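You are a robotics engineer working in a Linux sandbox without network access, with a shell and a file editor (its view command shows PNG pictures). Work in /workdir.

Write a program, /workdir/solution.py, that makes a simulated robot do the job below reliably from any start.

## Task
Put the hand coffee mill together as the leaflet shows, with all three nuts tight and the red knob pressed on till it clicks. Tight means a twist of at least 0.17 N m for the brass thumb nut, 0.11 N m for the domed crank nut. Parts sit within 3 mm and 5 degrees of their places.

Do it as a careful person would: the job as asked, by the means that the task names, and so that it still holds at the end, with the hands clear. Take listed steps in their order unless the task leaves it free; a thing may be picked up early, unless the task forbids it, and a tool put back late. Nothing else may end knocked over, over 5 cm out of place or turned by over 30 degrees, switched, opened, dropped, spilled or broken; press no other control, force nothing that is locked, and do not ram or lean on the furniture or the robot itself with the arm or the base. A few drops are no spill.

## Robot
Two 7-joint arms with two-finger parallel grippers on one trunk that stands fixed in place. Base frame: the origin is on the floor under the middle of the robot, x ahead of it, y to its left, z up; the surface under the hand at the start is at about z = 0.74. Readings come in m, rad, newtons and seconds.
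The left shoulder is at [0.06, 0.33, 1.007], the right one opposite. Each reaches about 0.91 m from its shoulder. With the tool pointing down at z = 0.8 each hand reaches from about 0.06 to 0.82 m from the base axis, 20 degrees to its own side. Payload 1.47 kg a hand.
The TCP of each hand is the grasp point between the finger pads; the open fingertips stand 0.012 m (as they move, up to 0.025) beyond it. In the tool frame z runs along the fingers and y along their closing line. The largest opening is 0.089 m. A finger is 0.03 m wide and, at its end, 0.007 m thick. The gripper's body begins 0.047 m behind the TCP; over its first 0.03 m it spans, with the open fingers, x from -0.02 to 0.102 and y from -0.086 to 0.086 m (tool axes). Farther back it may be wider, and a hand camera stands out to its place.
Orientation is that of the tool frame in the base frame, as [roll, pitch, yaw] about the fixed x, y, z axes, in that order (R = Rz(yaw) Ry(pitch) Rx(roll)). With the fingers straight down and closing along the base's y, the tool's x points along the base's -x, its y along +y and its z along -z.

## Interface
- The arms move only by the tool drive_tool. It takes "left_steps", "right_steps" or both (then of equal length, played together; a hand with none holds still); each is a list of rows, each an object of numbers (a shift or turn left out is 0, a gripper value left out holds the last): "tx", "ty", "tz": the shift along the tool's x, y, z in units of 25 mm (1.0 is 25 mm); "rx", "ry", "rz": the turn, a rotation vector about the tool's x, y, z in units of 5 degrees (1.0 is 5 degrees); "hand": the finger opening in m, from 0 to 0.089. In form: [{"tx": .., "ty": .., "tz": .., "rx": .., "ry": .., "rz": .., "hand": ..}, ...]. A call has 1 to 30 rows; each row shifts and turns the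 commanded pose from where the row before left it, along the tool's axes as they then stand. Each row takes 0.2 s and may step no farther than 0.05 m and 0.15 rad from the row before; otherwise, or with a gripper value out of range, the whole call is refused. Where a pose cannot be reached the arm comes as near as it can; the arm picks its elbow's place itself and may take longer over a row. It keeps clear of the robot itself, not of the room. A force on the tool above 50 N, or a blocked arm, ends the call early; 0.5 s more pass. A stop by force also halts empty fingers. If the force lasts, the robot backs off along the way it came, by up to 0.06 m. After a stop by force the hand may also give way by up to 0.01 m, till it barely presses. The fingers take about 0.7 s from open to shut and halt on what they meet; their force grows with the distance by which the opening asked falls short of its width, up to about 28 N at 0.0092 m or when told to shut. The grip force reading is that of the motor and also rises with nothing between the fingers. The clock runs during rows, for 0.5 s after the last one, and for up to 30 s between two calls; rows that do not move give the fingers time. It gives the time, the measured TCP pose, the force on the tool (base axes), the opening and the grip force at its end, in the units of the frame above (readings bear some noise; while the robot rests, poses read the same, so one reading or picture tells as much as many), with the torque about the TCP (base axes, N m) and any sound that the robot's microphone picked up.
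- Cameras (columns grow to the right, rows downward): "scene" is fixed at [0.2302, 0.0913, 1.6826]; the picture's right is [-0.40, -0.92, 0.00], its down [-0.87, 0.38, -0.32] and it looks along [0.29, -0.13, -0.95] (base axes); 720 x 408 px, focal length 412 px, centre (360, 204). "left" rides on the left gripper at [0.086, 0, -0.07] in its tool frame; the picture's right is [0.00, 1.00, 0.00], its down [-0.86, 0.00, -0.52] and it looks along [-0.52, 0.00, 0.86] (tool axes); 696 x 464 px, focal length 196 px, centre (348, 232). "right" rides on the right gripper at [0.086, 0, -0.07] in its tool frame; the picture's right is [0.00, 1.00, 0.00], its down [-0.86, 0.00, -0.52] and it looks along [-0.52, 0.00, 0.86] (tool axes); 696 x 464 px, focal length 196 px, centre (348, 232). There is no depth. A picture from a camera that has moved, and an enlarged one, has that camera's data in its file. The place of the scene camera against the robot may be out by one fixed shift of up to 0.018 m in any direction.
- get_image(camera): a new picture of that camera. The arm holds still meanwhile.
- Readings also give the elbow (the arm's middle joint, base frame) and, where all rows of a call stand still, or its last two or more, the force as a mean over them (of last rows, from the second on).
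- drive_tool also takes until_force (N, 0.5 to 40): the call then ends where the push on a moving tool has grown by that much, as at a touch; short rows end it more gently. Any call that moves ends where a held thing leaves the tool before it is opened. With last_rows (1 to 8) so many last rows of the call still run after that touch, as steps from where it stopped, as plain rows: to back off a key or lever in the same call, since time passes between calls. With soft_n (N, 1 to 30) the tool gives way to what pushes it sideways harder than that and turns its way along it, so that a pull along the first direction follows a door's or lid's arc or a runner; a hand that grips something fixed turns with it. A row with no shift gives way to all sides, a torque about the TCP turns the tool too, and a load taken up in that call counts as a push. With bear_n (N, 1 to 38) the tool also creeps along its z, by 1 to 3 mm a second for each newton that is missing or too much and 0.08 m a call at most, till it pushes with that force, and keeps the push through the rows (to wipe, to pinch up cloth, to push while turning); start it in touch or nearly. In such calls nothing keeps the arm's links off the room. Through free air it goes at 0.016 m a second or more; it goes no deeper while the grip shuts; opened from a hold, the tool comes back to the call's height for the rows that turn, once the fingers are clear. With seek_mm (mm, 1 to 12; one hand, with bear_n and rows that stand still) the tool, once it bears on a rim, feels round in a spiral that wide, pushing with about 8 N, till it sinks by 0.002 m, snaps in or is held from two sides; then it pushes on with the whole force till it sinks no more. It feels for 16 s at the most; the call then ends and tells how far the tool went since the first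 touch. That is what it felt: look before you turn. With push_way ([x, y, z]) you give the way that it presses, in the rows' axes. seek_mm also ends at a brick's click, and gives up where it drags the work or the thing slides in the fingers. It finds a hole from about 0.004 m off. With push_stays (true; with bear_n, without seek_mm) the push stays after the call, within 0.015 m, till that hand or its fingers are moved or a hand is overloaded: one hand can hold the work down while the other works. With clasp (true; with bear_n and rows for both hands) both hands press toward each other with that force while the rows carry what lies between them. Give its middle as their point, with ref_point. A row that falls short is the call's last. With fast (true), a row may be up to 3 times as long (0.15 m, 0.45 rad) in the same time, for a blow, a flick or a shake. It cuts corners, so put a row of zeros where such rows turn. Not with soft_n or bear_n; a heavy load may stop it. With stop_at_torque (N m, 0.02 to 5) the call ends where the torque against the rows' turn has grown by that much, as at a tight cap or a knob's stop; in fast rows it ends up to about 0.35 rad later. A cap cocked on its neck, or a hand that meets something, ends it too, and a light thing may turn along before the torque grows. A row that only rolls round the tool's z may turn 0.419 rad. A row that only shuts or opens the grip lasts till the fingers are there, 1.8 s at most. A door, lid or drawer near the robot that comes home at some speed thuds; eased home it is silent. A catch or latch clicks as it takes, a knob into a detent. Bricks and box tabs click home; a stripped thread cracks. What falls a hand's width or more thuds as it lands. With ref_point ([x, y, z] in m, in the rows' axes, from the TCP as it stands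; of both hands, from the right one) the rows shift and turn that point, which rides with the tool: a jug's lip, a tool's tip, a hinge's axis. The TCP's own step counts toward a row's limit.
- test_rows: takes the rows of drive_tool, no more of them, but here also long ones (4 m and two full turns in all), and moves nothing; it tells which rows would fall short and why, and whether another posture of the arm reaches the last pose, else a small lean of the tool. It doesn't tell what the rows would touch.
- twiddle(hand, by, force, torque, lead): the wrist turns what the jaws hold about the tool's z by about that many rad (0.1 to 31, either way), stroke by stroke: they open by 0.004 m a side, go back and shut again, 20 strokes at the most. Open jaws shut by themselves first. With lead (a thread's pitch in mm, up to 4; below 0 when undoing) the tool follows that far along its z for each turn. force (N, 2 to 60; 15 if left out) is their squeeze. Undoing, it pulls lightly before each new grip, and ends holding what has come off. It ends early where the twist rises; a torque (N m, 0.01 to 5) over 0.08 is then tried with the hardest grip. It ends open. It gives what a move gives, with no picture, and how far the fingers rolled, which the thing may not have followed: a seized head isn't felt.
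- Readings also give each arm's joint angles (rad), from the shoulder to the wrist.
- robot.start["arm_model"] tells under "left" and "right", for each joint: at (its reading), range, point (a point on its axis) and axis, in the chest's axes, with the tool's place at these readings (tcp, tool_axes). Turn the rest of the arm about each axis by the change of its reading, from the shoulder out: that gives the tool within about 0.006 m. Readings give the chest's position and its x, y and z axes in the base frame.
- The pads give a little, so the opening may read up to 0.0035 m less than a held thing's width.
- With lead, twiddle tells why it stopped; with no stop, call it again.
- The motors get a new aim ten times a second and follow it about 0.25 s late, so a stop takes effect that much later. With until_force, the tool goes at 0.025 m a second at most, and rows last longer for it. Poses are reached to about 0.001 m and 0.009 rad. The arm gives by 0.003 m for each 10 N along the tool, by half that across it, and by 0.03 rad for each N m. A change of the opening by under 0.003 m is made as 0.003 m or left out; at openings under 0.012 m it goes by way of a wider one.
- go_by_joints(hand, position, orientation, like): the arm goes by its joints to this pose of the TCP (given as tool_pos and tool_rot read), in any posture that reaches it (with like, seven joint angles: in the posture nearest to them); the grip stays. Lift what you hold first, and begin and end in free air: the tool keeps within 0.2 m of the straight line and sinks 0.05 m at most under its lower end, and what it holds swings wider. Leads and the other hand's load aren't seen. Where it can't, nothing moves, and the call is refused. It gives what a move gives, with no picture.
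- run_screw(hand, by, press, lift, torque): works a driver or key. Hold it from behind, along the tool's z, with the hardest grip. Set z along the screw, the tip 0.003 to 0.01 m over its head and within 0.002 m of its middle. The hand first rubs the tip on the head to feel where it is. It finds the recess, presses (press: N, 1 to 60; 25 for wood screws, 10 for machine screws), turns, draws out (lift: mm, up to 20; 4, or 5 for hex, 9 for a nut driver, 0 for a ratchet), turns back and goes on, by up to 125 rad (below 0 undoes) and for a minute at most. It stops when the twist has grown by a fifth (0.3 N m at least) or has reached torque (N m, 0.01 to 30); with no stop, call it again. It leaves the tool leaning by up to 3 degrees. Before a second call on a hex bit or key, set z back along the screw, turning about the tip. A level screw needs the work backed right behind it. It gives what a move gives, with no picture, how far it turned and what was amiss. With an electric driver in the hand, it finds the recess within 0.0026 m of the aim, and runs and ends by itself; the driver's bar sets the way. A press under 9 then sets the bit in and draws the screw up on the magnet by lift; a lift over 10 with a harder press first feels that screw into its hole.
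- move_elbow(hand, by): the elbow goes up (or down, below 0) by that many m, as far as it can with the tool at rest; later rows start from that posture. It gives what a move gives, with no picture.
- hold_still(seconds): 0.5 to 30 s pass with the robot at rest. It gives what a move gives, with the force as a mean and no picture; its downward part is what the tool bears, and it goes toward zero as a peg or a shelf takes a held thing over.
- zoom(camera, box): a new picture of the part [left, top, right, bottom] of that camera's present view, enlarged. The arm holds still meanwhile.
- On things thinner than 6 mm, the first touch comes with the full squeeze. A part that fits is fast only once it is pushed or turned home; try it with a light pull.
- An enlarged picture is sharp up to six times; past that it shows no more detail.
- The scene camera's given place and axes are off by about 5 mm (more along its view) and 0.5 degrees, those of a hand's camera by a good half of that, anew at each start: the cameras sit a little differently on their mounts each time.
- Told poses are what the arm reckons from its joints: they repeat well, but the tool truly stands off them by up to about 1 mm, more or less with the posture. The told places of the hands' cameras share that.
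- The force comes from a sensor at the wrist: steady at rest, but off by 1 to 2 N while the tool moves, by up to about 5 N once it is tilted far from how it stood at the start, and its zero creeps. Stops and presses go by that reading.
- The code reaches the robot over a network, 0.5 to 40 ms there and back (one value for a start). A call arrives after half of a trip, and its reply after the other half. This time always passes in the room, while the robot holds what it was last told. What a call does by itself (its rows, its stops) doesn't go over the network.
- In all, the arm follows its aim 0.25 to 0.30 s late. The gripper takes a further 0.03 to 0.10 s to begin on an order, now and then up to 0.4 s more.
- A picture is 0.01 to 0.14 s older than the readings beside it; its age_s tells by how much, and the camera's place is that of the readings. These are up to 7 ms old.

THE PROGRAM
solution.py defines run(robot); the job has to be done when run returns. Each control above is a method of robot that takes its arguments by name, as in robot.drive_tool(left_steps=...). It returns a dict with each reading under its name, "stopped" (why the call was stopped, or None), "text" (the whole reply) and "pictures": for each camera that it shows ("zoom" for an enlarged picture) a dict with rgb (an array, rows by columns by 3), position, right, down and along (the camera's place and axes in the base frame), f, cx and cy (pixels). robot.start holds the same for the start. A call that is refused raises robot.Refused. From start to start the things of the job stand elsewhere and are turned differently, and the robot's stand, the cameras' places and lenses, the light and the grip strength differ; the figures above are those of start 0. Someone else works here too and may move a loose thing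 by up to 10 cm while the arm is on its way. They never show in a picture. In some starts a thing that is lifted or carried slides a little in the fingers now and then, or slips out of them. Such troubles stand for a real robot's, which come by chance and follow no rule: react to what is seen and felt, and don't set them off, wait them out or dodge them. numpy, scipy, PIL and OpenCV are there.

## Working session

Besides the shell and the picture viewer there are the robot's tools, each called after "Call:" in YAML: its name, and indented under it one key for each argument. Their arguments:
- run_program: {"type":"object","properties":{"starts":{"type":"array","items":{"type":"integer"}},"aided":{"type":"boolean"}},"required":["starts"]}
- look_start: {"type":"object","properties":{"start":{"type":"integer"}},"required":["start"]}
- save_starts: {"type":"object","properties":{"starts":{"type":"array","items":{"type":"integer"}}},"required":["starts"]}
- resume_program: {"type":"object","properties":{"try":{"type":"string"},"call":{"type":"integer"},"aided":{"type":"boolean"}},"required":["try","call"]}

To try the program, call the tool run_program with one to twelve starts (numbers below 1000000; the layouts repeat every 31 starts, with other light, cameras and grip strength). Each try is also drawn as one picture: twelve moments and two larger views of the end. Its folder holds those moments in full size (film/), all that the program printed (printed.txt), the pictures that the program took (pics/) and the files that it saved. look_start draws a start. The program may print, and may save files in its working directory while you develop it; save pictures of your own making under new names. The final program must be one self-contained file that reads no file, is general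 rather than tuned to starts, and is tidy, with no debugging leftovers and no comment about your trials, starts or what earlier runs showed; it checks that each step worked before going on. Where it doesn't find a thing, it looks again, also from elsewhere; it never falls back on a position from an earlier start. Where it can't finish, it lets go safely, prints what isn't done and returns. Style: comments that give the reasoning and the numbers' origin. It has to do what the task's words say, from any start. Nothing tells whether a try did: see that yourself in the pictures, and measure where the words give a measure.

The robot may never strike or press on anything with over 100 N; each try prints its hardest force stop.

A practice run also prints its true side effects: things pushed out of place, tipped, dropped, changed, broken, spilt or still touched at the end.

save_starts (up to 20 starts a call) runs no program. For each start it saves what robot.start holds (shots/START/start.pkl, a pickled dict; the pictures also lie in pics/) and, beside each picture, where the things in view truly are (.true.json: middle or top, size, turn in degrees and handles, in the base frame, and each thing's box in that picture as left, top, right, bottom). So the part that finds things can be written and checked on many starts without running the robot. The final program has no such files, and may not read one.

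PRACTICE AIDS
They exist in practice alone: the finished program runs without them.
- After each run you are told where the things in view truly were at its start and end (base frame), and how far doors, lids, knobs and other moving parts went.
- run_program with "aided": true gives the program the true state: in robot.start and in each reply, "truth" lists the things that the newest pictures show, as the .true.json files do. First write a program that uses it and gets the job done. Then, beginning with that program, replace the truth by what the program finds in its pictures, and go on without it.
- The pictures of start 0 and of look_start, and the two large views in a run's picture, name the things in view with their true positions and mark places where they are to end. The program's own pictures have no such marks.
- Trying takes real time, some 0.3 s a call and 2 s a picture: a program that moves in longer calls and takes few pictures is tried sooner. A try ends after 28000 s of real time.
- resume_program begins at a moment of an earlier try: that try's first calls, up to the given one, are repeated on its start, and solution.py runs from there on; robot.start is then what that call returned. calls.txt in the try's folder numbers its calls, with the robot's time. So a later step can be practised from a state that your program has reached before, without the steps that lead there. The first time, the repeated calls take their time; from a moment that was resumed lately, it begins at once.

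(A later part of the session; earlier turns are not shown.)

```bash
cd /workdir/dev; cat p1_arm.py
```

```text
"""Puts the hand coffee mill together in the order of its leaflet.

Lengths are in mm and angles in rad, in the base frame, unless a comment says otherwise.
The sizes of parts and hand were measured on enlarged, rectified camera pictures.
"""
from itertools import product

import cv2
import numpy as np
from scipy.optimize import least_squares, linear_sum_assignment
from scipy.spatial.transform import Rotation

deg = np.radians
BENCH = 740.0                      # height of the bench top
UP = np.array([0.0, 0.0, 1.0])


class Trouble(Exception):
    """A step did not go as planned; the text says how."""


# ---------------------------------------------------------------- geometry

def spin(vector):
    """The rotation matrix of a rotation vector."""
    return Rotation.from_rotvec(vector).as_matrix()


def spin_of(matrix):
    """The rotation vector of a rotation matrix."""
    return Rotation.from_matrix(matrix).as_rotvec()


def yawed(angle):
    return spin(UP * angle)


def heading(angle):
    return np.array([np.cos(angle), np.sin(angle), 0.0])


def wrap(angle, period=2 * np.pi):
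    return (angle + period / 2) % period - period / 2


def unit(v):
    return v / np.maximum(np.linalg.norm(v, axis=-1, keepdims=True), 1e-9)


class Pose:
    """A place and an orientation; a @ b is b carried along with a."""

    def __init__(self, p, R=None):
        self.p = np.array(p, float)
        self.R = np.eye(3) if R is None else np.array(R, float)

    def __matmul__(self, other):
        return Pose(self.p + self.R @ other.p, self.R @ other.R)

    def __add__(self, shift):
        return Pose(self.p + shift, self.R)

    def __sub__(self, shift):
        return Pose(self.p - shift, self.R)

    def inverse(self):
        return Pose(-self.R.T @ self.p, self.R.T)

    def outward(self, points):
        return np.asarray(points) @ self.R.T + self.p

    def inward(self, points):
        return (points - self.p) @ self.R

    def turned(self, vector, about):
        R = spin(vector)
        return Pose(about + R @ (self.p - about), R @ self.R)

    @property
    def yaw(self):
        return np.arctan2(self.R[1, 0], self.R[0, 0])

    @property
    def tilt(self):
        return np.arccos(np.clip(self.R[2, 2], -1, 1))


def between(a, b, share):
    return Pose(a.p + share * (b.p - a.p), spin(share * spin_of(b.R @ a.R.T)) @ a.R)


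def attitude(azimuth, lean):
    """Tool axes with the fingers leaning from straight down toward `azimuth`.

    The camera is on the upper side, so a lean lifts it clear of the work, and the
    closing line stays level, so upright parts are gripped squarely at any lean.
    """
    return yawed(azimuth) @ spin([0, -lean, 0]) @ np.diag([1.0, -1.0, -1.0])


# ---------------------------------------------------------------- the arms

CAMERA_PITCH = deg(31.13)          # the hand camera looks this far back toward the fingers
CAMERA = Pose([86, 0, -70], np.array([[0, 1, 0],
                                      [-np.cos(CAMERA_PITCH), 0, -np.sin(CAMERA_PITCH)],
                                      [-np.sin(CAMERA_PITCH), 0, np.cos(CAMERA_PITCH)]]).T)
WIDE_OPEN = 88.7
ROW_TURN = 0.13                    # a little under the most that a row may turn


def tip_reach(width):
    """How far the fingertips stand beyond the TCP: they swing on links 54.7 mm long."""
    return 25 - 54.7 + np.sqrt(54.7 ** 2 - (width / 2 - 9.1) ** 2)


def fingertip(point, bearing, lean):
    """The pose of the leaning tool that has the lower edge of its shut fingertips at the point."""
    R = attitude(bearing, lean)
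    return Pose(point - R @ [-14.5, 0, tip_reach(0) + 1], R)


class Arm:
    """One arm: its latest readings, its kinematics and its plain moves."""

    def __init__(self, robot, side, start):
        self.robot, self.side = robot, side
        self.sign = 1 if side == "left" else -1
        self.camera = CAMERA       # in the tool frame, until it is calibrated
        self.wood = None           # the tint that the mill's lid has in this camera
        self.load = self.grasp = self.held = None      # the part in the fingers, their grasp, its pose in the tool frame
        self.read(start)
        self.aim, self.idle_force = self.tool, self.force
        model, chest = start["arm_model"][side], np.array(start["chest position"])
        self.q0 = np.array(model["at"])
        self.limits = np.array(model["range"])
        self.points = (np.array(model["point"]) + chest) * 1000
        self.axes = unit(np.array(model["axis"]))
        self.tool0 = Pose((np.array(model["tcp"]) + chest) * 1000, self.tool.R)

    def read(self, reply):
        get = lambda name: np.array(reply[f"{self.side}_{name}"], float)
        self.tool = Pose(get("tool_pos") * 1000, Rotation.from_euler("xyz", get("tool_rot")).as_matrix())
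        self.force, self.moment = get("contact_force"), get("moment")
        self.width, self.q = float(get("width")) * 1000, get("joint angles")
        self.stopped, self.text = reply.get("stopped"), reply.get("text", "")

    def forward(self, q):
        """Tool places, tool axes, joint points and joint axes for rows of joint angles."""
        R, t = np.tile(np.eye(3), (len(q), 1, 1)), np.zeros((len(q), 3))
        points, axes = [], []
        for point, axis, angle in zip(self.points, self.axes, (q - self.q0).T):
            points.append(R @ point + t)
            axes.append(R @ axis)
            R = R @ spin(axis * angle[:, None])
            t = points[-1] - R @ point
        return R @ self.tool0.p + t, R @ self.tool0.R, np.stack(points, 1), np.stack(axes, 1)

    def solve(self, poses, q, rounds=40):
        """Joint angles for the poses, by damped least squares from the rows of q.

        The spare freedom keeps the elbow upright (third joint near zero). Also gives how
        well each posture serves: 0 if it misses its pose or is close to a joint's end, to full
        stretch or to the trunk, else the Jacobian's smallest singular value.
        """
        p, R = np.array([a.p for a in poses]), np.array([a.R for a in poses])
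        q = np.array(q, float)
        for i in range(rounds + 1):
            p1, R1, points, axes = self.forward(q)
            error = np.c_[(p - p1) / 1000, 0.3 * spin_of(R @ R1.transpose(0, 2, 1))]
            J = np.concatenate([np.cross(axes, p1[:, None] - points) / 1000, 0.3 * axes], 2)
            JJ = J.transpose(0, 2, 1) @ J
            if i == rounds:
                break
            late = i >= rounds - 6
            inverse = J @ np.linalg.inv(JJ + (1e-5 if late else 3e-4) * np.eye(6))
            bias = np.zeros_like(q)
            bias[:, 2] = 0 if late else -0.3 * q[:, 2]
            step = bias + np.einsum("nij,nj->ni", inverse, error - np.einsum("nij,ni->nj", J, bias))
            step *= np.minimum(1, 0.5 / np.maximum(np.abs(step).max(1, keepdims=True), 1e-9))
            q = np.clip(q + step, self.limits[:, 0], self.limits[:, 1])
        room = np.minimum(q - self.limits[:, 0], self.limits[:, 1] - q).min(1)
        good = (np.linalg.norm(error, axis=1) < 5e-4) & (room > 0.12) & (q[:, 3] > 0.6) & (np.abs(q[:, 2]) < 1)
        return q, good * (p[:, 0] > 200) * np.sqrt(np.linalg.eigvalsh(JJ)[:, 0].clip(0))

    def postures(self, poses):
        """The best joint angles for each pose, tried from several postures of the wrist."""
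        wrists = [(0, 0.8, 0), (0, 0.8, 2.3), (0, 0.8, -2.3), (1.2, 0.8, -1.2), (-1.2, 0.8, 1.2), (0, -0.7, 0)]
        seeds = []
        for pose in poses:
            x, y, _ = pose.p - 200 * pose.R[:, 2] - self.points[0]
            seeds += [(-self.sign * np.arctan2(y, x), 0.3, 0, 1.8, *wrist) for wrist in wrists]
        q, merit = self.solve([pose for pose in poses for _ in wrists], seeds)
        rank = np.where(merit > 0, merit - 0.012 * np.abs(q[:, 4]) - 0.003 * np.abs(q[:, 6]), -1)
        best = rank.reshape(len(poses), -1).argmax(1) + len(wrists) * np.arange(len(poses))
        return q[best], merit[best]

    def drive(self, poses, hand=None, **options):
        """Leads the tool through the poses, one row each (units: 25 mm and 5 degrees)."""
        rows = []
        for last, pose in zip([self.aim] + poses, poses):
            step = last.inverse() @ pose
            values = np.r_[step.p / 25, spin_of(step.R) / deg(5)].round(6)
            rows.append(dict(zip(("tx", "ty", "tz", "rx", "ry", "rz"), map(float, values))))
        if hand is not None:
            rows[0]["hand"] = min(hand, WIDE_OPEN) / 1000
        self.read(self.robot.drive_tool(**{self.side + "_steps": rows}, **options))
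        # Rows count from the commanded pose. A stop leaves that on the rows' way, as far as the tool got.
        if {"bear_n", "soft_n"} & set(options) or "is now the measured one" in self.text:
            self.aim = self.tool
        elif self.stopped:
            way = [between(a, b, k) for a, b in zip([self.aim] + poses, poses) for k in np.linspace(0, 1, 21)]
            self.aim = min(way, key=lambda pose: np.linalg.norm(np.r_[pose.p - self.tool.p, 60 * (pose.R - self.tool.R).ravel()]))
        else:
            self.aim = poses[-1]
        # Some calls shift it unseen. The joints follow to 0.5 mm and 6 mrad, and give under a
        # push; any larger gap is taken to be such a shift.
        give = max(np.linalg.norm(self.force - self.idle_force) - 1.2, 0)
        shift, turn = self.tool.p - self.aim.p, spin_of(self.tool.R @ self.aim.R.T)
        shift -= shift.clip(-0.5 - give, 0.5 + give)
        turn -= turn.clip(-0.006 - 0.003 * give, 0.006 + 0.003 * give)
        self.aim = self.aim.turned(turn, self.aim.p) + shift
        self.check_load()

    def check_load(self):
        if self.load and self.width < 4:
            part, self.load = self.load, None
            part.pose, part.lost = self.tool @ self.held, True
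            raise Trouble(f"the {part.kind.name} slipped out of the fingers")

    def follow(self, poses, **options):
        """Drives any number of rows; a stop ends them, and so does a row that falls short."""
        for i in range(0, len(poses), 30):
            self.drive(poses[i:i + 30], **options)
            if self.stopped or np.linalg.norm(self.aim.p - poses[i:i + 30][-1].p) > 9:
                break

    def move(self, goal, step=35.0, **options):
        """Goes straight to the goal in rows of at most `step`."""
        gap = self.aim.inverse() @ goal
        n = int(max(np.linalg.norm(gap.p) / step - 1e-6, np.linalg.norm(spin_of(gap.R)) / ROW_TURN)) + 1
        self.follow([between(self.aim, goal, k / n) for k in range(1, n + 1)], **options)

    def swing(self, goal, q):
        """Goes to the goal by turning all joints evenly to `q`, which keeps them off their ends.

        go_by_joints does just that, unless the curve is wide or sinks (then it is taken in halves) or
        the hand ends level. That last stretch is driven as rows; the elbow sags in them and is raised again.
        """
        angles = np.linspace(self.q, q, 41)
        p, R, _, _ = self.forward(angles)
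        steep = R[:, 2, 2] < -0.25
        wide = np.linalg.norm(p - np.linspace(p[0], p[-1], 41), axis=1).max() > 180 or p[:, 2].min() < p[[0, -1], 2].min() - 40
        k = 20 * wide if steep[-1] else max(np.flatnonzero(steep), default=0) - 1
        if k > 4:
            self.swing(Pose(p[k], R[k]), angles[k])
            return self.swing(goal, q)
        by_rows = not steep[-1]
        if steep[-1]:
            try:
                self.read(self.robot.go_by_joints(hand=self.side, position=(goal.p / 1000).tolist(), like=q.tolist(),
                                                  orientation=Rotation.from_matrix(goal.R).as_euler("xyz").tolist()))
                self.aim = self.tool if self.stopped else goal
                log("BAD POSTURE", q, self.q) if np.abs(q - self.q)[[1, 3, 5]].max() > 0.2 and not self.stopped else 0  # DEV
                self.check_load()
            except self.robot.Refused as e:
                log("REFUSED", e)  # DEV
                by_rows = True
        if by_rows:
            shifts = np.linalg.norm(np.diff(p, axis=0), axis=1) / 24
            turns = np.linalg.norm(spin_of(R[1:] @ R[:-1].transpose(0, 2, 1)), axis=1) / ROW_TURN
            p, R, _, _ = self.forward(np.linspace(self.q, q, int(40 * max(*shifts, *turns)) + 2))
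            self.follow([*map(Pose, p[1:-1], R[1:-1]), goal])
            if not self.stopped and abs(self.q[2] - q[2]) > 0.15:
                self.read(self.robot.move_elbow(hand=self.side, by=0.2))
        self.idle_force = self.force
        if self.stopped or np.linalg.norm(self.tool.p - goal.p) > 5:
            raise Trouble(f"the {self.side} arm did not get to {goal.p.round()}")

    def grip(self, width):
        self.drive([self.aim], hand=width)

    def picture(self, box):
        return View(self.robot.zoom(camera=self.side, box=box)["pictures"]["zoom"], self)

    def look(self, centre, radius):
        """An enlarged picture that holds a ball of this radius round `centre`."""
        x, y, z = (self.tool @ self.camera).inward(np.asarray(centre, float))
        half = int(np.clip(196 * radius * (x * x + y * y + z * z) / max(z, 20) ** 3, 39, 232))
        u = int(np.clip(348 + 196 * x / z, 1.5 * half, 696 - 1.5 * half))
        v = int(np.clip(232 + 196 * y / z, half, 464 - half))
        return self.picture([max(0, u - 3 * half // 2), v - half, min(696, u + 3 * half // 2), v + half])
```

```bash
cd /workdir/dev; cat p6_hands.py
```

```text
# ---------------------------------------------------------------- moving about and handling parts

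HOVER = 60.0                       # the hand looks at a part from this far above its grip
LEANS = deg([30, 42, 18, 52, 6, 60])       # at 30 degrees the camera looks straight down
# Against a lying part's own axis. With the first ones the hand is about level once the part stands.
LEANS_LYING = deg([80, 90, 70, 100, 110, -60, 130, -90, 60, 45, -45, -30, 150, 165, 180, -150, -135, -120])


def grip_frame(tool, pose):
    """Axes of a held part: square to the closing line, along that, and along the part's own upright."""
    ahead = unit(np.cross(tool.R[:, 1], pose.R[:, 2]))
    return np.array([ahead, tool.R[:, 1], np.cross(ahead, tool.R[:, 1])]).T


class Hands:
    """Both arms and what is known of the bench. One arm works while the other is parked or helps."""

    def __init__(self, robot):
        self.robot = robot
        self.arms = [Arm(robot, side, robot.start) for side in ("left", "right")]
        self.mill = self.room = None       # the mill's frame now, and as it was first seen
        self.parts, self.busy, self.helper = [], None, None

    def other(self, arm):
        return self.arms[arm is self.arms[0]]

    def solids(self, arm, *but):
        """All that is in this arm's way, the other arm included."""
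        other = self.other(arm)
        if other is self.helper:
            solids = [solid.at(other.tool) for solid in hand_solids(other.width)]
            solids += [Solid(p - LINK, p + LINK, rounded=True) for p in link_points(other, other.q[None])[0, 10::2]]
        else:
            solids = [Solid((-100, -150, 980), (440, 150, 1680), frame=Pose([0, 410 * other.sign, 0]))]
        return solids + self.things(*but)

    def things(self, *but):
        """All that stands on the bench."""
        if self.mill is None:
            return []
        solids = [solid.at(self.room) for solid in FITTINGS] + [solid.at(self.mill) for solid in MILL_HULL]
        return solids + [solid for part in self.parts if part not in but for solid in part.solids()]

    def park(self, arm):
        self.busy = arm
        self.travel(arm, Pose([310, 400 * arm.sign, 1070], attitude(0, deg(15))))
        self.busy = None

    def travel(self, arm, goal, near=None):
        """Swings the arm to the goal, by way of higher poses where the direct way is not free."""
        if self.busy not in (None, arm):
            self.park(self.busy)
        self.busy = arm
        q, merit = arm.solve([goal], [near]) if near is not None else (None, [0])
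        if merit[0] == 0:
            q, merit = arm.postures([goal])
        if merit[0] == 0:
            raise Trouble(f"the {arm.side} arm cannot reach {goal.p.round()}")
        solids = self.solids(arm, arm.load) + [Solid((0, -900, 0), (1200, 900, BENCH))]
        load = arm.held.outward(arm.load.kind.skin) if arm.load else None

        def retreats(pose, q):
            back = UP + 0.3 * unit((arm.points[0] - pose.p) * [1, 1, 0])
            poses = [pose + rise * back for rise in (50, 110, 180, 260)]
            angles, merits = arm.solve(poses, [q] * len(poses))
            return [(pose, q)] + [(a, b) for a, b, merit in zip(poses, angles, merits) if merit > 0]

        def free(a, b, margin):
            room = clearance(arm, np.linspace(a, b, int(np.abs(a - b).max() / 0.04) + 2), arm.width, solids, load)
            return room.min() > min(margin, room[0] - 1, room[-1] - 1)

        out, home = retreats(arm.tool, arm.q), retreats(goal, q[0])
        middle = Pose([450, 150 * arm.sign, 1060], attitude(0, deg(30)))
        pairs = sorted(np.ndindex(len(out), len(home)), key=sum)
        for margin, detour in product((15, 3), ([], [(middle, arm.postures([middle])[0][0])])):
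            for i, j in pairs:
                way = [out[i]] * (i > 0) + detour + [home[j]] * (j > 0) + [home[0]]
                postures = [arm.q] + [angles for _, angles in way]
                if all(free(a, b, margin) for a, b in zip(postures, postures[1:])):
                    for pose, angles in way:
                        arm.swing(pose, angles)
                    return
        raise Trouble(f"the {arm.side} arm has no free way to {goal.p.round()}")

    def best(self, poses, width, way, *but, arms=None, extra=0, least=1.0):
        """The arm, pose and joint angles that suit best among the poses; the arm at work is preferred."""
        options = []
        for arm in arms or self.arms:
            cost, q = rate(arm, poses, width, self.solids(arm, *but), way, least)
            k = (cost + extra).argmin()
            options.append((cost[k] + 3 * (arm is not self.busy), arm, poses[k], q[k]))
        cost, *choice = min(options, key=lambda option: option[0])
        if np.isinf(cost):
            raise Trouble(f"no hand has room at {poses[0].p.round()}")
        return choice

    def plan(self, part, goals, way, grasps, *but):
        """The best way to take the part to one of the goals: arm, grasp, hold, the part's pose, joint angles.

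        None if no hold serves both for picking it up and for putting it there.
        """
        starts, best, least = part.kind.alike(part.pose), None, np.inf
        for rank, lean in enumerate(LEANS_LYING if part.lying else LEANS):
            for grasp, arm in product(grasps, self.arms):
                holds = [hold for hold in part.holds(grasp, lean)          # the camera has to stay above the fingertips
                         if min(((pose @ hold).R @ CAMERA.p)[2] for pose in (part.pose, goals[0])) > 15]
                if not holds:
                    continue
                solids = self.solids(arm, part, *but)
                up, q = rate(arm, [pose @ hold for hold in holds for pose in starts], grasp.opening, solids, HOVER * UP)
                up, q = up.reshape(len(holds), -1), q.reshape(len(holds), -1, 7)
                for i in np.flatnonzero(np.isfinite(up).any(1)):
                    down = rate(arm, [goal @ holds[i] for goal in goals], grasp.opening, solids, way)[0]
                    cost = up[i].min() + down.min() + 0.7 * rank
                    if cost < least:
                        best, least = (arm, grasp, holds[i], starts[up[i].argmin()], q[i, up[i].argmin()]), cost
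            if least < 7 + 3 * rank:
                break
        log("plan", part.kind.name, round(least, 1), best and (best[0].side, best[1].width, round(np.degrees(np.arccos(-best[2].R[2, 2]))), round(np.degrees((best[3] @ best[2]).yaw))))  # DEV
        return best

    def examine(self, arm, part, pose, reaches, swap):
        """A close look at where the part should be: the picture, the pose that fits best, and its support."""
        kind, middle = part.kind, pose.outward(part.kind.middle)
        view, long = arm.look(middle, kind.radius + 15), kind.folds == 1 or abs(pose.R[2, 2]) < 0.98
        widths = [9, 9, 0, 0, 0, 0.2 * (long or kind.folds == 2)]
        fits = [fit([view], kind.shape, start, widths, search=reach, pivot=kind.middle)
                for start in [pose, pose.turned(np.pi * UP, middle)][:1 + (long and swap)] for reach in reaches]
        # A farther place, or swapped ends, are believed only if they explain the picture clearly better.
        found, support = max(fits, key=lambda result: result[1] + 0.07 * (result is fits[0]))
        log("look", kind.name, found.p, found.p - pose.p, round(np.degrees(spin_of(found.R @ pose.R.T)[2]), 1), "sup %.2f colour %.2f" % (support, likeness(view, kind, found)), np.array([s for _, s in fits])); show("look", view, (kind.shape, found))  # DEV
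        return view, found, support

    def pick(self, part, arm, grasp, hold, planned, q):
        """Looks at the part from close by, takes it and lifts it."""
        kind = part.kind
        self.travel(arm, planned @ hold + HOVER * UP, q)
        arm.grip(grasp.opening)
        view, pose, support = self.examine(arm, part, planned, (5, 11, 25), swap=True)
        part.lost = support < SURE + 0.05 or likeness(view, kind, pose) < 0.1
        if part.lost:
            raise Trouble(f"the {kind.name} is not where it was")
        if kind is thumb_nut and not part.lying and slide_search(view, BORE, [pose], np.eye(3)[:2], 1.5)[0][0] < 0.45:
            twin = next(other for other in self.parts if other.kind is domed_nut)
            part.pose, part.lost, twin.pose, twin.lost = twin.pose, twin.lost, pose, False      # from afar the two look alike
            raise Trouble("this is the domed nut, not a thumb nut")
        part.pose, part.lost = pose, True          # until the fingers have it
        if np.abs(pose.outward(kind.skin) - planned.outward(kind.skin)).max() > 12:      # the picture may show only half of it
            raise Trouble(f"the {kind.name} has moved")
        arm.move(pose @ hold + (HOVER - 10) * UP)
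        arm.move(pose @ hold, step=5, until_force=6)
        if arm.tool.p[2] > (pose @ hold).p[2] + 2:
            raise Trouble(f"the fingers met something above the {kind.name}")
        _, again, support = self.examine(arm, part, pose, (4, 10), swap=False)
        if support < 0.7 * SURE or np.linalg.norm(again.p - pose.p) > 5:      # the fingers hide some of it now
            raise Trouble(f"the {kind.name} is not between the fingers")
        self.close_on(part, arm, grasp)
        on_spindle = np.linalg.norm((pose.p - self.mill.p)[:2]) < 15
        arm.move(arm.aim + max(HOVER, on_spindle * (BENCH + SPINDLE_TIP + 10 - pose.p[2])) * UP, step=12)
        self.gauge(arm)
        return arm

    def close_on(self, part, arm, grasp):
        arm.grip(0)
        if not -4.5 < arm.width - grasp.width < 2.5:
            arm.grip(grasp.opening)
            raise Trouble(f"the fingers did not close on the {part.kind.name}")
        part.lost, arm.load, arm.grasp, arm.held = False, part, grasp, arm.tool.inverse() @ part.pose
        arm.held.p[1] -= arm.held.outward(grasp.pivot)[1]          # the fingers centre it

    def gauge(self, arm):
        """Measures how the load sits in the fingers; between the pads it may have slid, tipped or rolled."""
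        kind, guess, pivot = arm.load.kind, arm.tool @ arm.held, arm.grasp.pivot
        view, frame = arm.look(guess.outward(kind.middle), kind.radius + 12), grip_frame(arm.tool, guess)
        rolls = (0, -0.04, 0.04, -0.08, 0.08)[:5 if kind.folds <= 2 else 1]
        tipped = [guess.turned(frame @ [0, tip, roll], guess.outward(pivot)) for tip in (0, -0.08, 0.08, -0.17, 0.17) for roll in rolls]
        slid = [pose for _, pose in slide_search(view, kind.shape, tipped, frame.T[[0, 2]], 8)[:3]]
        # Only a long part shows a slight tip; a short one that has not slid is taken to hang as it stood.
        tips = [0.035 if kind in (drawer, spindle) else 0] + [0.035] * len(slid)
        fits = [fit([view], kind.shape, pose, [2, 0.4, 1.2, 0, tip, 0.04 * (kind.folds <= 2)], frame=frame, pivot=pivot)
                for pose, tip in zip([guess] + slid, tips)]
        # A slide is believed only if it explains the picture clearly better.
        pose, support = max(fits, key=lambda result: result[1] + 0.1 * (result is fits[0]))
        log("gauge", kind.name, (pose.p - guess.p) @ frame, spin_of(pose.R @ guess.R.T) @ frame * 1000, "sup", np.array([s for _, s in fits]), "SLID" * (pose is not fits[0][0])); show("held", view, (kind.shape, pose))  # DEV
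        if support < SURE:
            raise Trouble(f"the {kind.name} sits badly in the fingers")
        arm.held = arm.tool.inverse() @ pose

    def choose(self, arm, goals, way):
        """The goal that suits best for the load as it is held, and the joint angles before it.

        The hold was planned with room to spare; by now it may take up a little of the hand's margins.
        """
        tools = [goal @ arm.held.inverse() for goal in goals]
        _, tool, q = self.best(tools, arm.grasp.opening, way, arm.load, arms=[arm], least=-2)
        return tool @ arm.held, q

    def insert(self, arm, goal, way, slack):
        """Feels the load along `way` backward into the goal, till it is within `slack` of it.

        Where it catches on a rim, it is lifted off and tried a little to each side; the hopper is also
        twisted, so that its ears find the studs. Pushes stay light, since the mill slides at about 5 N.
        """
        tool, out, across = goal @ arm.held.inverse(), unit(way), np.linalg.svd(way[None])[2][1:]
        tries = [(r * heading(a)[:2] @ across, 0) for r, n in ((0, 2), (0.9, 6), (1.9, 8)) for a in np.arange(n) * 2 * np.pi / n]
        tries[2:2] = [(0, twist) for twist in (0.02, -0.02, 0.04, -0.04) if arm.load.kind is hopper]
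        least, k = np.inf, 0
        while k < len(tries):
            beside, height = tool.turned(tries[k][1] * out, goal.p) + tries[k][0], (arm.aim.p - tool.p) @ out
            if k:
                arm.drive([arm.aim + 5 * out, beside + (height + 5) * out, beside + (height + 2.5) * out])
                height += 2.5
            # The joints stop up to 1 mm short of their aim, and keep that lag while they go on the same way.
            lag = ((arm.aim @ arm.held).p - (arm.tool @ arm.held).p) @ across.T @ across
            arm.follow([beside + lag + h * out for h in np.arange(height - 0.5, -6, -2)], until_force=5 if k else 3)
            short = (arm.tool.p - tool.p) @ out
            log("insert", arm.load.kind.name, k, *tries[k], "short %.1f" % short, arm.force - arm.idle_force, "lag", lag, "off", ((arm.tool @ arm.held).p - goal.p) @ across.T @ across)  # DEV
            if short < slack:
                return
            if short < least - 1.5:        # it has got further: feel on round this place
                tool, least, k = beside, short, 0
            k += 1
        arm.move(tool + way, step=4, until_force=8)
        raise Trouble(f"the {arm.load.kind.name} does not go in")

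    def release(self, arm, away):
        part, arm.load = arm.load, None
        part.pose = arm.tool @ arm.held
        arm.grip(arm.grasp.opening)
        arm.move(arm.aim + away, step=15)

    def counter_holds(self, kind, grasp, hold):
        """Holds from above, the roomiest first, by which a second hand can take a part that has this hold on it."""
        first, giver = kind.grasps[0], [solid.at(hold) for solid in hand_solids(grasp.opening)]
        bearings = first.bearings[:, None] + np.arange(0, 2 * np.pi, 2 * np.pi / min(kind.folds, 12))
        holds = [first.hold(bearing, lean) for lean in LEANS[:2] for bearing in bearings.ravel()]
        hand = hand_points(first.opening)[0]
        hand = np.vstack([hand, hand - 25 * UP])           # on its way in as well
        room = np.array([min(solid.distance(other.outward(hand)).min() for solid in giver) for other in holds])
        return [holds[k] for k in np.argsort(-room, kind="stable")[:8] if room[k] > 5]

    def hand_over(self, giver):
        """Passes the load to the other hand, which takes it from its upper side, and gives that arm."""
        part, taker, grasp = giver.load, self.other(giver), giver.load.kind.grasps[0]
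        holds = self.counter_holds(part.kind, giver.grasp, giver.held.inverse())
        # They meet high above the bench, each coming from its own side.
        turns = [attitude(-giver.sign * bearing, lean) @ yawed(roll) for bearing, lean, roll in
                 product(deg([45, 75, 105]), deg([40, 60, 80]), deg([0, -45, 45, -90, 90, -135, 135, 180]))]
        tools = [Pose([440, 0, 1000] - R @ giver.held.outward(part.kind.middle), R) for R in turns]
        cost, q = rate(giver, tools, giver.width, self.solids(giver, part), 0 * UP)
        for k in np.flatnonzero(np.isfinite(cost)):
            takes = [tools[k] @ giver.held @ hold for hold in holds]
            takes = [take for take in takes if take.R[1, 2] * giver.sign > 0.4 and take.R[2, 2] < 0.2]
            cost[k] += rate(taker, takes, grasp.opening, self.things(part), 0 * UP)[0].min() if takes else np.inf
        if np.isinf(cost.min()):
            raise Trouble(f"the hands cannot pass the {part.kind.name}")
        self.travel(giver, tools[cost.argmin()], q[cost.argmin()])
        self.gauge(giver)
        part.pose, self.helper, self.busy = giver.tool @ giver.held, giver, None
        takes = [part.pose @ hold for hold in self.counter_holds(part.kind, giver.grasp, giver.held.inverse()) or holds]
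        _, start, q = self.best([take - HOVER * take.R[:, 2] for take in takes], grasp.opening, 0 * UP, part, arms=[taker])
        log("hand over", giver.side, cost.min(), giver.tool.R[:, 2], start.R[:, 2], giver.q, q)  # DEV
        self.travel(taker, start, q)
        try:
            taker.grip(grasp.opening)
            taker.move(start + HOVER * start.R[:, 2], step=4, until_force=4)
            self.close_on(part, taker, grasp)
        finally:
            if not taker.load:
                taker.move(start, step=10)
        self.release(giver, -HOVER * giver.aim.R[:, 2])
        self.helper, self.busy = taker, None
        self.park(giver)
        self.helper, self.busy = None, taker
        self.gauge(taker)
        return taker

    def stroke(self, part, seat):
        """The arm, hold, tool bearings (in turning order) and first joint angles for turning a nut."""
        grasp, bearings, best, most = part.kind.grasps[0], deg(np.arange(160, -161, -8)), None, -np.inf
        for arm in [self.other(self.helper)] if self.helper else self.arms:
            for lean in deg([30, 20, 40, 50, 60]):
                hold = grasp.hold(0, lean)
                cost, q = rate(arm, [Pose(seat, yawed(b)) @ hold for b in bearings], grasp.opening,
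                               self.solids(arm, part), 25 * UP)
                for first in range(len(bearings) - 3):
                    last = first
                    # A stroke ends where the posture would jump, and at 15 rows.
                    while last + 1 < len(bearings) and last < first + 15 and np.abs(q[last + 1] - q[last]).max() < 0.4:
                        last += 1
                        worst = cost[first:last + 1].max()
                        worth = np.sqrt(last - first) * 3 - worst + (arm is self.busy) - abs(lean - deg(30)) * 3
                        if last - first >= 3 and worth > most:
                            best, most = (arm, hold, bearings[first:last + 1], q[first]), worth
        if best is None:
            raise Trouble(f"no arm has room to turn the {part.kind.name}")
        log("stroke", best[0].side, np.degrees(np.arccos(-best[1].R[2, 2])).round(), np.degrees(best[2][[0, -1]]), round(most, 1))  # DEV
        return best
```

```bash
cd /workdir/dev; cat p7_bench.py
```

```text
# ---------------------------------------------------------------- keeping track of the bench

SMALL_PARTS = [drawer, ring, hopper, thumb_nut, thumb_nut, bush, cover, collar, crank, domed_nut, knob]
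WIDE = [174, 40, 522, 302]         # the part of a hand's picture that looks down and is not hidden by the hand
ALL_ROUND = deg(np.arange(0, 360, 45))
DRAWER_WAY = Solid((-195, -58, 10), (-HALF_BOX, 58, 60))      # room for drawer and fingers before the slot


class Bench(Hands):
    """Finds the mill and the parts, and fetches parts from among the others."""

    def part(self, kind, number=0):
        return [part for part in self.parts if part.kind is kind][number]

    def vantage(self, eye, arm=None, facing=0):
        """Brings a camera to `eye`, looking straight down, with the hand on the side away from `facing`.

        Gives its arm, or None if none gets there.
        """
        bearings = deg([0, -15, 15, -30, 30, -50, 50])
        poses = [Pose(eye - R @ CAMERA.p, R) for R in (attitude(facing + b, deg(30)) for b in bearings)]
        try:
            arm, pose, q = self.best(poses, WIDE_OPEN, 0 * UP, arms=arm and [arm], extra=np.abs(bearings))
        except Trouble:
            return None
        self.travel(arm, pose, q)
        return arm

    def calibrate(self, arm):
        """Finds how the arm's camera sits, first by its own fingers and then by parallax on the mill."""
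        best = 0
        for x, y in ((430, 60), (400, -20), (460, 140)):      # other places give other backgrounds
            self.travel(arm, Pose([x, y * arm.sign, 1000], attitude(0, deg(35))))
            views = []
            for width in (16, WIDE_OPEN):
                arm.grip(width)
                views.append(arm.picture([203, 230, 493, 423]))
            camera, support = camera_from_fingers(views)
            log("camera", arm.side, camera.p, spin_of(CAMERA.R.T @ camera.R) * 1000, "sup %.2f" % support)  # DEV
            if support > best:
                arm.camera, best = camera, support
            if best > 0.55:
                break
        if self.mill is None:
            self.find_mill(arm)
        lid = np.mgrid[-55:56:6, -55:56:6, LID:LID + 1].reshape(3, -1).T
        tools, sights, tints = [], [], []
        for x, y, z in ((-90, -70, 300), (-50, 40, 165), (0, -40, 165), (0, 70, 300)):
            if self.vantage(self.mill.outward([x, y * arm.sign, LID + z]), arm):
                view = arm.look(self.mill.outward(LID * UP), 70)
                pose, support = fit([view], BOX, self.mill, [5, 5, 5, 0, 0, 0.03], search=9, pivot=LID * UP, first=2.5)
                log("parallax", pose.p, "sup %.2f" % support); show("par", view, (BOX, pose))  # DEV
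                if support > SURE:
                    tools.append(view.tool)
                    sights.append(view.eye.inward(pose.outward(LID * UP)))
                    tints.append(view.tint(pose.outward(lid[np.hypot(lid[:, 0], lid[:, 1]) > 28])))
        if len(sights) < 3:
            self.mill = None
            raise Trouble("the mill was not seen well enough")
        arm.camera, error = camera_from_parallax(arm.camera, tools, sights)
        arm.wood = tints[0]
        log("camera", arm.camera.p, spin_of(CAMERA.R.T @ arm.camera.R) * 1000, "error %.2f" % error)  # DEV
        place = np.mean([(tool @ arm.camera).outward(sight) for tool, sight in zip(tools, sights)], 0)
        self.mill = Pose([*place[:2], BENCH], self.mill.R)

    def stack(self):
        """The shape of the mill as far as it is put together, without what is hidden or free to turn."""
        fitted = [part for part in self.parts if part.seat]
        left_out = (ring, crank, knob) if any(part.kind is hopper for part in fitted) else ()
        return BOX + [Moved(piece, part.seat) for part in fitted if part.kind not in left_out for piece in part.kind.shape]

    def move_mill(self, pose):
        self.mill = pose
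        for part in self.parts:
            if part.seat:
                part.pose = pose @ part.seat

    def settle(self, part, seat):
        """Notes that the part is fitted."""
        part.seat, part.pose, part.lost = seat, self.mill @ seat, False

    def fit_mill(self, view, pose):
        """The mill's pose near this one, and its support. Its round parts tell the place, but not the yaw."""
        shape = self.stack()
        slid = slide_search(view, shape, [pose], np.eye(3)[:2], 7)[0][1]
        return max((fit([view], shape, start, [3, 3, 0, 0, 0, 0.02], search=2)
                    for start in (slid, turn_search(view, shape, slid, deg(8)))), key=lambda result: result[1])

    def find_mill(self, arm):
        """Looks for the mill from high above, across the bench."""
        kind = Kind("mill", self.stack(), WOOD, MILL_HULL, tilts=(0,))
        for x, y in ((560, -35), (560, -200), (560, 130), (400, -35), (680, -35)):
            if self.vantage([x, y, BENCH + 410], arm):
                view = arm.picture(WIDE)
                show("wide", view)  # DEV
                # The drawer's slot faces the robot, and the box looks alike from all four sides.
                for _, (match, pose) in zip(range(3), Chart(view).matches(kind, kind.stances[0], deg(35))):
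                    close = arm.look(pose.outward(LID * UP), 80)
                    pose, support = self.fit_mill(close, pose)
                    log("mill?", pose.p, round(np.degrees(pose.yaw), 1), "match %.2f sup %.2f" % (match, support)); show("mill", close, (kind.shape, pose))  # DEV
                    if support > SURE + 0.05:
                        self.room = self.room or pose
                        return self.move_mill(pose)
        raise Trouble("the mill is not to be seen")

    def locate(self, view):
        """Measures the mill anew, as it slides a little whenever it is worked on."""
        pose, support = self.fit_mill(view, self.mill)
        log("mill", pose.p, pose.p - self.mill.p, round(np.degrees(pose.yaw), 1), "sup %.2f" % support); show("mill", view, (self.stack(), pose))  # DEV
        if support < SURE:
            raise Trouble("the mill is not where it was")
        self.move_mill(pose)

    def over_mill(self, point):
        return np.abs(self.mill.inward(point)[:2]).max() < HALF_BOX + 20

    def vacancy(self, *but):
        """A test of whether a point is within this job's part of the bench, and not inside a known thing."""
        solids = self.things(*but)

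        def vacant(point):
            x, y, _ = self.room.inward(point)
            return -480 < x < 260 and abs(y) < 440 and min(solid.distance(point) for solid in solids) > 5
        return vacant

    def survey(self):
        """Calibrates each arm and lets it look over its side of the bench."""
        self.busy, self.parts, sightings = self.busy or self.arms[0], [], []
        kinds = SMALL_PARTS + [rest]
        for arm in self.arms[::-1]:
            self.calibrate(arm)
            for x, y in ((-30, 220), (-290, 130)):
                if self.vantage(self.mill.outward([x, y * arm.sign, 340]), arm):
                    chart = Chart(arm.picture(WIDE))
                    show("survey", chart.view)  # DEV
                    vacant = self.vacancy()
                    for kind in dict.fromkeys(kinds):
                        sightings += chart.sightings(kind, kind.stances[0], lambda p: vacant(np.r_[p[:2], BENCH + 5]))
        self.parts = [Part(kind, pose or self.mill, lost=not pose) for kind, pose in zip(kinds, assign(sightings, kinds))]
        # The spindle shows little from above; it stands in its rest, whose base is 12 mm thick.
        stand = self.parts[-1]
        self.parts.append(Part(spindle, stand.pose + 12 * UP, stand.lost))
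        self.search_all()

    def inspect(self, part, point):
        """Looks at what lies round `point` from above and from two sides. Gives the part's pose there, and its support."""
        kind, views = part.kind, []
        near = [solid for other in self.loose() if np.linalg.norm(other.middle - point) < 130 for solid in other.solids()]
        near += [Moved(piece, self.mill) for piece in self.stack() if np.linalg.norm((self.mill.p - point)[:2]) < 170]
        # The sides away from the mill come first. The hand turns toward the point, or a finger would hide it.
        sides = sorted(deg([0, 55, -55, 100, -100]), key=lambda facing: heading(facing) @ (point - self.mill.p))
        for offset, facing in [(0, 0)] + [(150, facing) for facing in sides]:
            eye = point - offset * heading(facing) + (200 + kind.radius) * UP
            arm = self.vantage(eye, facing=facing / 2) or self.vantage(eye + 80 * UP, facing=facing / 2)
            if arm:
                views.append(arm.look(point, kind.radius + 30))
                views[-1].screens = near
            if len(views) == 3:
                break
        if len(views) < 2:
            return None, 0
        pose, support = identify(views, kind, point, part.pose)
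        [show("insp", view, (kind.shape, pose)) for view in views]  # DEV
        for view in views:
            view.screens = []      # they are drawn too large for a part that lies right beside them
        middle, colour = pose.outward(kind.middle), max(likeness(view, kind, pose) for view in views)
        log("inspect", kind.name, middle, "tilt %.0f sup %.2f colour %.2f" % (np.degrees(pose.tilt), support, colour))  # DEV
        taken = any(np.linalg.norm(other.middle - middle) < 8 for other in self.parts if other.kind.tint == kind.tint and not other.lost)
        return pose, support * (colour > 0.3 and not taken)

    def scan(self, part, place):
        """Scores and middles, best first, of what looks like the part in a wide picture above `place`."""
        kind, eye = part.kind, np.array([min(place[0], self.room.p[0] + 40), place[1], BENCH + 330])
        arm = self.vantage(eye) or self.vantage(eye + [-40, 0, 70])
        if arm is None:
            return []
        arm.grip(WIDE_OPEN)
        view, found, aloft = arm.picture(WIDE), [], []
        show("search", view)  # DEV
        bench, mill = Chart(view), Chart(view, self.mill.p)
        vacant = self.vacancy(*[self.part(rest)] * (kind is spindle))
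        heights = [LID] + [z for z, under in ((140, hopper), (170, crank)) if self.part(under).seat]
        for stance in kind.stances:
            if not 0.1 < abs(stance.R[2, 2]) < 0.995:              # stances in between look enough like these
                found += bench.sightings(kind, stance, lambda p: vacant(p + 8 * UP))
                for height in heights if np.linalg.norm((eye - self.mill.p)[:2]) < 200 else ():
                    aloft += mill.sightings(kind, stance + height * UP, lambda p: self.over_mill(p) and vacant(p + 8 * UP))
        if kind is spindle:
            found += [(score, kind, pose + 12 * UP) for score, _, pose in bench.sightings(rest, rest.stances[0], vacant)]
        found += sorted(aloft, key=lambda entry: -entry[0])[:2]       # the mill's many edges must not crowd out the bench
        return sorted(((score, pose.outward(kind.middle)) for score, _, pose in found), key=lambda entry: -entry[0])

    def leads(self, part):
        """Points where a lost part may be: round where it was last, then all over the bench, the faint ones last."""
        last, faint = part.middle, []
        if self.over_mill(last):
            yield last
        places = [self.room.outward([x, y, 0]) for x in (-300, -130, 40) for y in (-230, 0, 230)]
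        for place in [last] + sorted(places, key=lambda place: np.linalg.norm(place - last)):
            found = self.scan(part, place)[:8]
            log("search", part.kind.name, *["%.2f %s" % (s, p.round()) for s, p in found[:4]])  # DEV
            yield from (point for k, (score, point) in enumerate(found[:4]) if score > (0.48 if k or faint else 0.3))
            if place is last:
                yield np.r_[last[:2], BENCH + part.kind.middle[2]]
            faint += found
        yield from (point for _, point in sorted(faint, key=lambda entry: -entry[0])[:16])

    def search(self, part):
        """Follows the leads till one is convincing; if none is, the best of them is given a try."""
        kind, tried, best, most = part.kind, [], None, SURE + 0.05
        # The mill's own straight edges give the drawer or the crank a support of up to a half.
        enough = 0.53 if kind.folds == 1 else SURE + 0.12
        for point in self.leads(part):
            if all(np.linalg.norm(point - other) > 12 for other in tried):
                tried.append(point)
                pose, support = self.inspect(part, point)
                on_mill = support and self.over_mill(pose.outward(kind.middle))
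                if support > (enough if on_mill and kind.folds == 1 else most):
                    best, most = pose, support
                if most > enough:
                    break
        if best is None:
            raise Trouble(f"the {kind.name} is not to be seen")
        part.pose, part.lost = best, False
        if kind is spindle and abs(best.p[2] - BENCH - 12) < 6 and not part.lying:
            self.part(rest).pose, self.part(rest).lost = best - 12 * UP, False

    def search_all(self):
        for part in self.parts:
            if part.lost and part.kind is not rest:
                self.search(part)

    def spots(self, part, yaws=ALL_ROUND, tilt=None):
        """Poses on clear places of the bench, with the part at one of these yaws and as it lies now, or at `tilt`."""
        kind, R = part.kind, yawed(-part.pose.yaw) @ part.pose.R
        if tilt is not None:
            R = spin(unit(np.cross(UP, R[:, 2])) * (tilt - part.pose.tilt)) @ R
        stance = kind.resting(R)
        grid = self.room.outward(np.mgrid[-380:-119:15, -240:241:15, 12:13].reshape(3, -1).T)
        room = np.min([solid.distance(grid) for solid in self.things(part) + [DRAWER_WAY.at(self.mill)]], 0)
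        room -= np.linalg.norm(stance.outward(kind.skin)[:, :2], axis=1).max()
        worth, poses = np.minimum(room, 55) - 0.03 * np.linalg.norm(grid - [450, 0, BENCH], axis=1), []
        for _ in range(3):
            k = worth.argmax()
            if room[k] > 12:
                poses += [Pose([*grid[k, :2], 0], yawed(yaw)) @ stance for yaw in yaws]
            worth[np.linalg.norm(grid - grid[k], axis=1) < 80] = -np.inf
        return poses

    def set_down(self, arm, goals):
        goal, q = self.choose(arm, goals, HOVER * UP)
        tool = goal @ arm.held.inverse()
        self.travel(arm, tool + HOVER * UP, q)
        arm.move(tool + 10 * UP, step=5, until_force=5)
        if not arm.stopped:
            arm.move(tool - 15 * UP, step=2, until_force=3)
        part = arm.load
        self.release(arm, HOVER * UP)
        part.pose = goal
        part.lost = goal.tilt > 0.1        # it may tip or roll

    def set_aside(self, part, yaws=ALL_ROUND):
        """Moves the part to a clear place, if the fingers can get at it."""
        goals = self.spots(part, yaws)
        plan = goals and self.plan(part, goals, HOVER * UP, part.kind.grasps)
        if plan:
            self.set_down(self.pick(part, *plan), goals)
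        return bool(plan)

    def drag(self, part):
        """Draws a part that the fingers cannot get round toward the open, under their shut tips."""
        kind, solids = part.kind, self.things(part)
        skin = part.pose.outward(kind.skin) + 3 * UP
        room = lambda shift: min(solid.distance(skin + shift).min() for solid in solids)
        ways = [50 * heading(a) for a in deg(np.arange(0, 360, 22.5))]
        worth = lambda way: 5 * min(room(k * way) for k in (0.2, 0.5)) + room(way) + 0.2 * way @ unit([450, 0, BENCH] - part.middle)
        way = max(ways, key=worth)
        # They press over its middle, or else where a grasp has its place. In a hollow part they sink in and hook it.
        poses = []
        for point in [part.middle] + [part.pose.outward(grasp.pivot) for grasp in kind.grasps]:
            above = point + np.arange(80, -20, -1.0)[:, None] * UP
            top = above[np.any([solid.holds(above) for solid in part.solids()], 0).argmax()]
            poses += [fingertip(top, bearing, lean) for lean in deg([20, 35, 50]) for bearing in deg(np.arange(0, 360, 30))]
        arm, pose, q = self.best(poses, 0, HOVER * UP + way, part, extra=np.arange(len(poses)) // 36 * 3)
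        log("drag", kind.name, way, pose.p)  # DEV
        self.travel(arm, pose + HOVER * UP + way, q)
        arm.grip(0)
        part.lost = True
        arm.move(pose + 12 * UP, step=5, until_force=4)
        arm.move(arm.aim - 40 * UP, step=2, until_force=2)
        arm.drive([arm.aim + k * way for k in np.linspace(0, 1, 20)], bear_n=4, push_way=(-UP @ arm.aim.R).tolist())
        arm.move(arm.aim + HOVER * UP, step=10)
        part.pose = part.pose + way

    def topple(self, part):
        """Tips a flat part that stands on edge, held by its faces, till it falls on its underside. Tells whether there was room."""
        slab, way = part.solids()[0], unit(-part.pose.R[:, 2] * [1, 1, 0])
        tips, width = slab.pose.p + (slab.half[1] - 10) * UP, 2 * slab.half[2] + 10
        foot, turn = np.r_[(slab.pose.p + slab.half[2] * way)[:2], BENCH], deg(45) * np.cross(UP, way)
        turns = [attitude(np.arctan2(way[1], way[0]) + side, lean) for side in deg([90, -90]) for lean in deg([0, 20, 40])]
        ends = [Pose(tips - tip_reach(width) * R[:, 2], R).turned(turn, foot) + 6 * UP for R in turns]
        try:
            arm, end, _ = self.best(ends, width, HOVER * UP, part)
            arm, start, q = self.best([(end - 6 * UP).turned(-turn, foot)], width, HOVER * UP, part, arms=[arm])
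        except Trouble:
            return False
        self.travel(arm, start + HOVER * UP, q)
        arm.grip(width)
        part.lost = True
        arm.move(start, step=5, until_force=4)
        arm.grip(0)
        arm.move(end, step=2, until_force=8)
        arm.grip(width)
        arm.move(arm.aim - 30 * arm.aim.R[:, 2], step=5)
        arm.move(arm.aim + HOVER * UP, step=10)
        arm.move(start + (HOVER + 20) * UP)
        return True

    def stand_up(self, part):
        """Brings a fallen part upright, or nearer to that. Tells whether there was a way.

        Over the bench one hand can lean by about 90 degrees. For more, the part goes to the other hand;
        one that is too small for two hands is first laid on its side.
        """
        kind, pose = part.kind, part.pose
        if kind in (cover, collar) and pose.tilt > 1.3 or kind.folds == 1 and abs(pose.R[2, 1]) > 0.9:
            return self.topple(part)
        for tilt in (0, deg(15), None, deg(30), deg(90), deg(105)):        # let go at a small tilt, it drops onto its base
            if tilt is None:
                for grasp in kind.grasps[::-1]:
                    plan = self.plan(part, [pose], HOVER * UP, [grasp])
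                    if plan and self.counter_holds(kind, grasp, plan[2]):
                        self.set_down(self.hand_over(self.pick(part, *plan)), self.spots(part, tilt=0))
                        return True
            elif 0.3 < pose.tilt - tilt < 1.7:
                # On its side it may drop the last bit, so that the fingers need no room under it.
                goals = [goal + 10 * (tilt > 1) * UP for goal in self.spots(part, tilt=tilt)]
                plan = goals and self.plan(part, goals, HOVER * UP, kind.grasps)
                if plan:
                    self.set_down(self.pick(part, *plan), goals)
                    part.lost = True
                    return True
        return False

    def loose(self):
        return [part for part in self.parts if part.kind is not rest and not part.seat and not part.lost]

    def fetch(self, part, goals, way):
        """Picks the part up so that it can go to one of the goals, and gives the arm that has it.

        If no hold serves, the part is first stood up, or moved and turned. If it is hemmed in, a loose
        neighbour is moved, or it is dragged away from a fixed one. Only the knob's seat leaves room for a level hand.
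        """
        kind = part.kind
        for _ in range(8):
            self.search_all()
            plan = (kind is knob or not part.lying) and self.plan(part, goals, way, kind.grasps[:1])
            if plan:
                return self.pick(part, *plan)
            if part.lying and part.pose.tilt > 2 * (kind is knob) and self.stand_up(part):
                continue
            if self.set_aside(part, ALL_ROUND if kind.folds > 2 or part.lying else goals[0].yaw + deg([0, -45, 45])):
                continue
            near = sorted((other for other in self.loose() if other is not part),
                          key=lambda other: np.linalg.norm(other.middle - part.middle))
            if not (self.plan(part, [part.pose], HOVER * UP, kind.grasps, *near) and any(map(self.set_aside, near[:3]))):
                self.drag(part)
        raise Trouble(f"the fingers cannot get at the {kind.name}")
```

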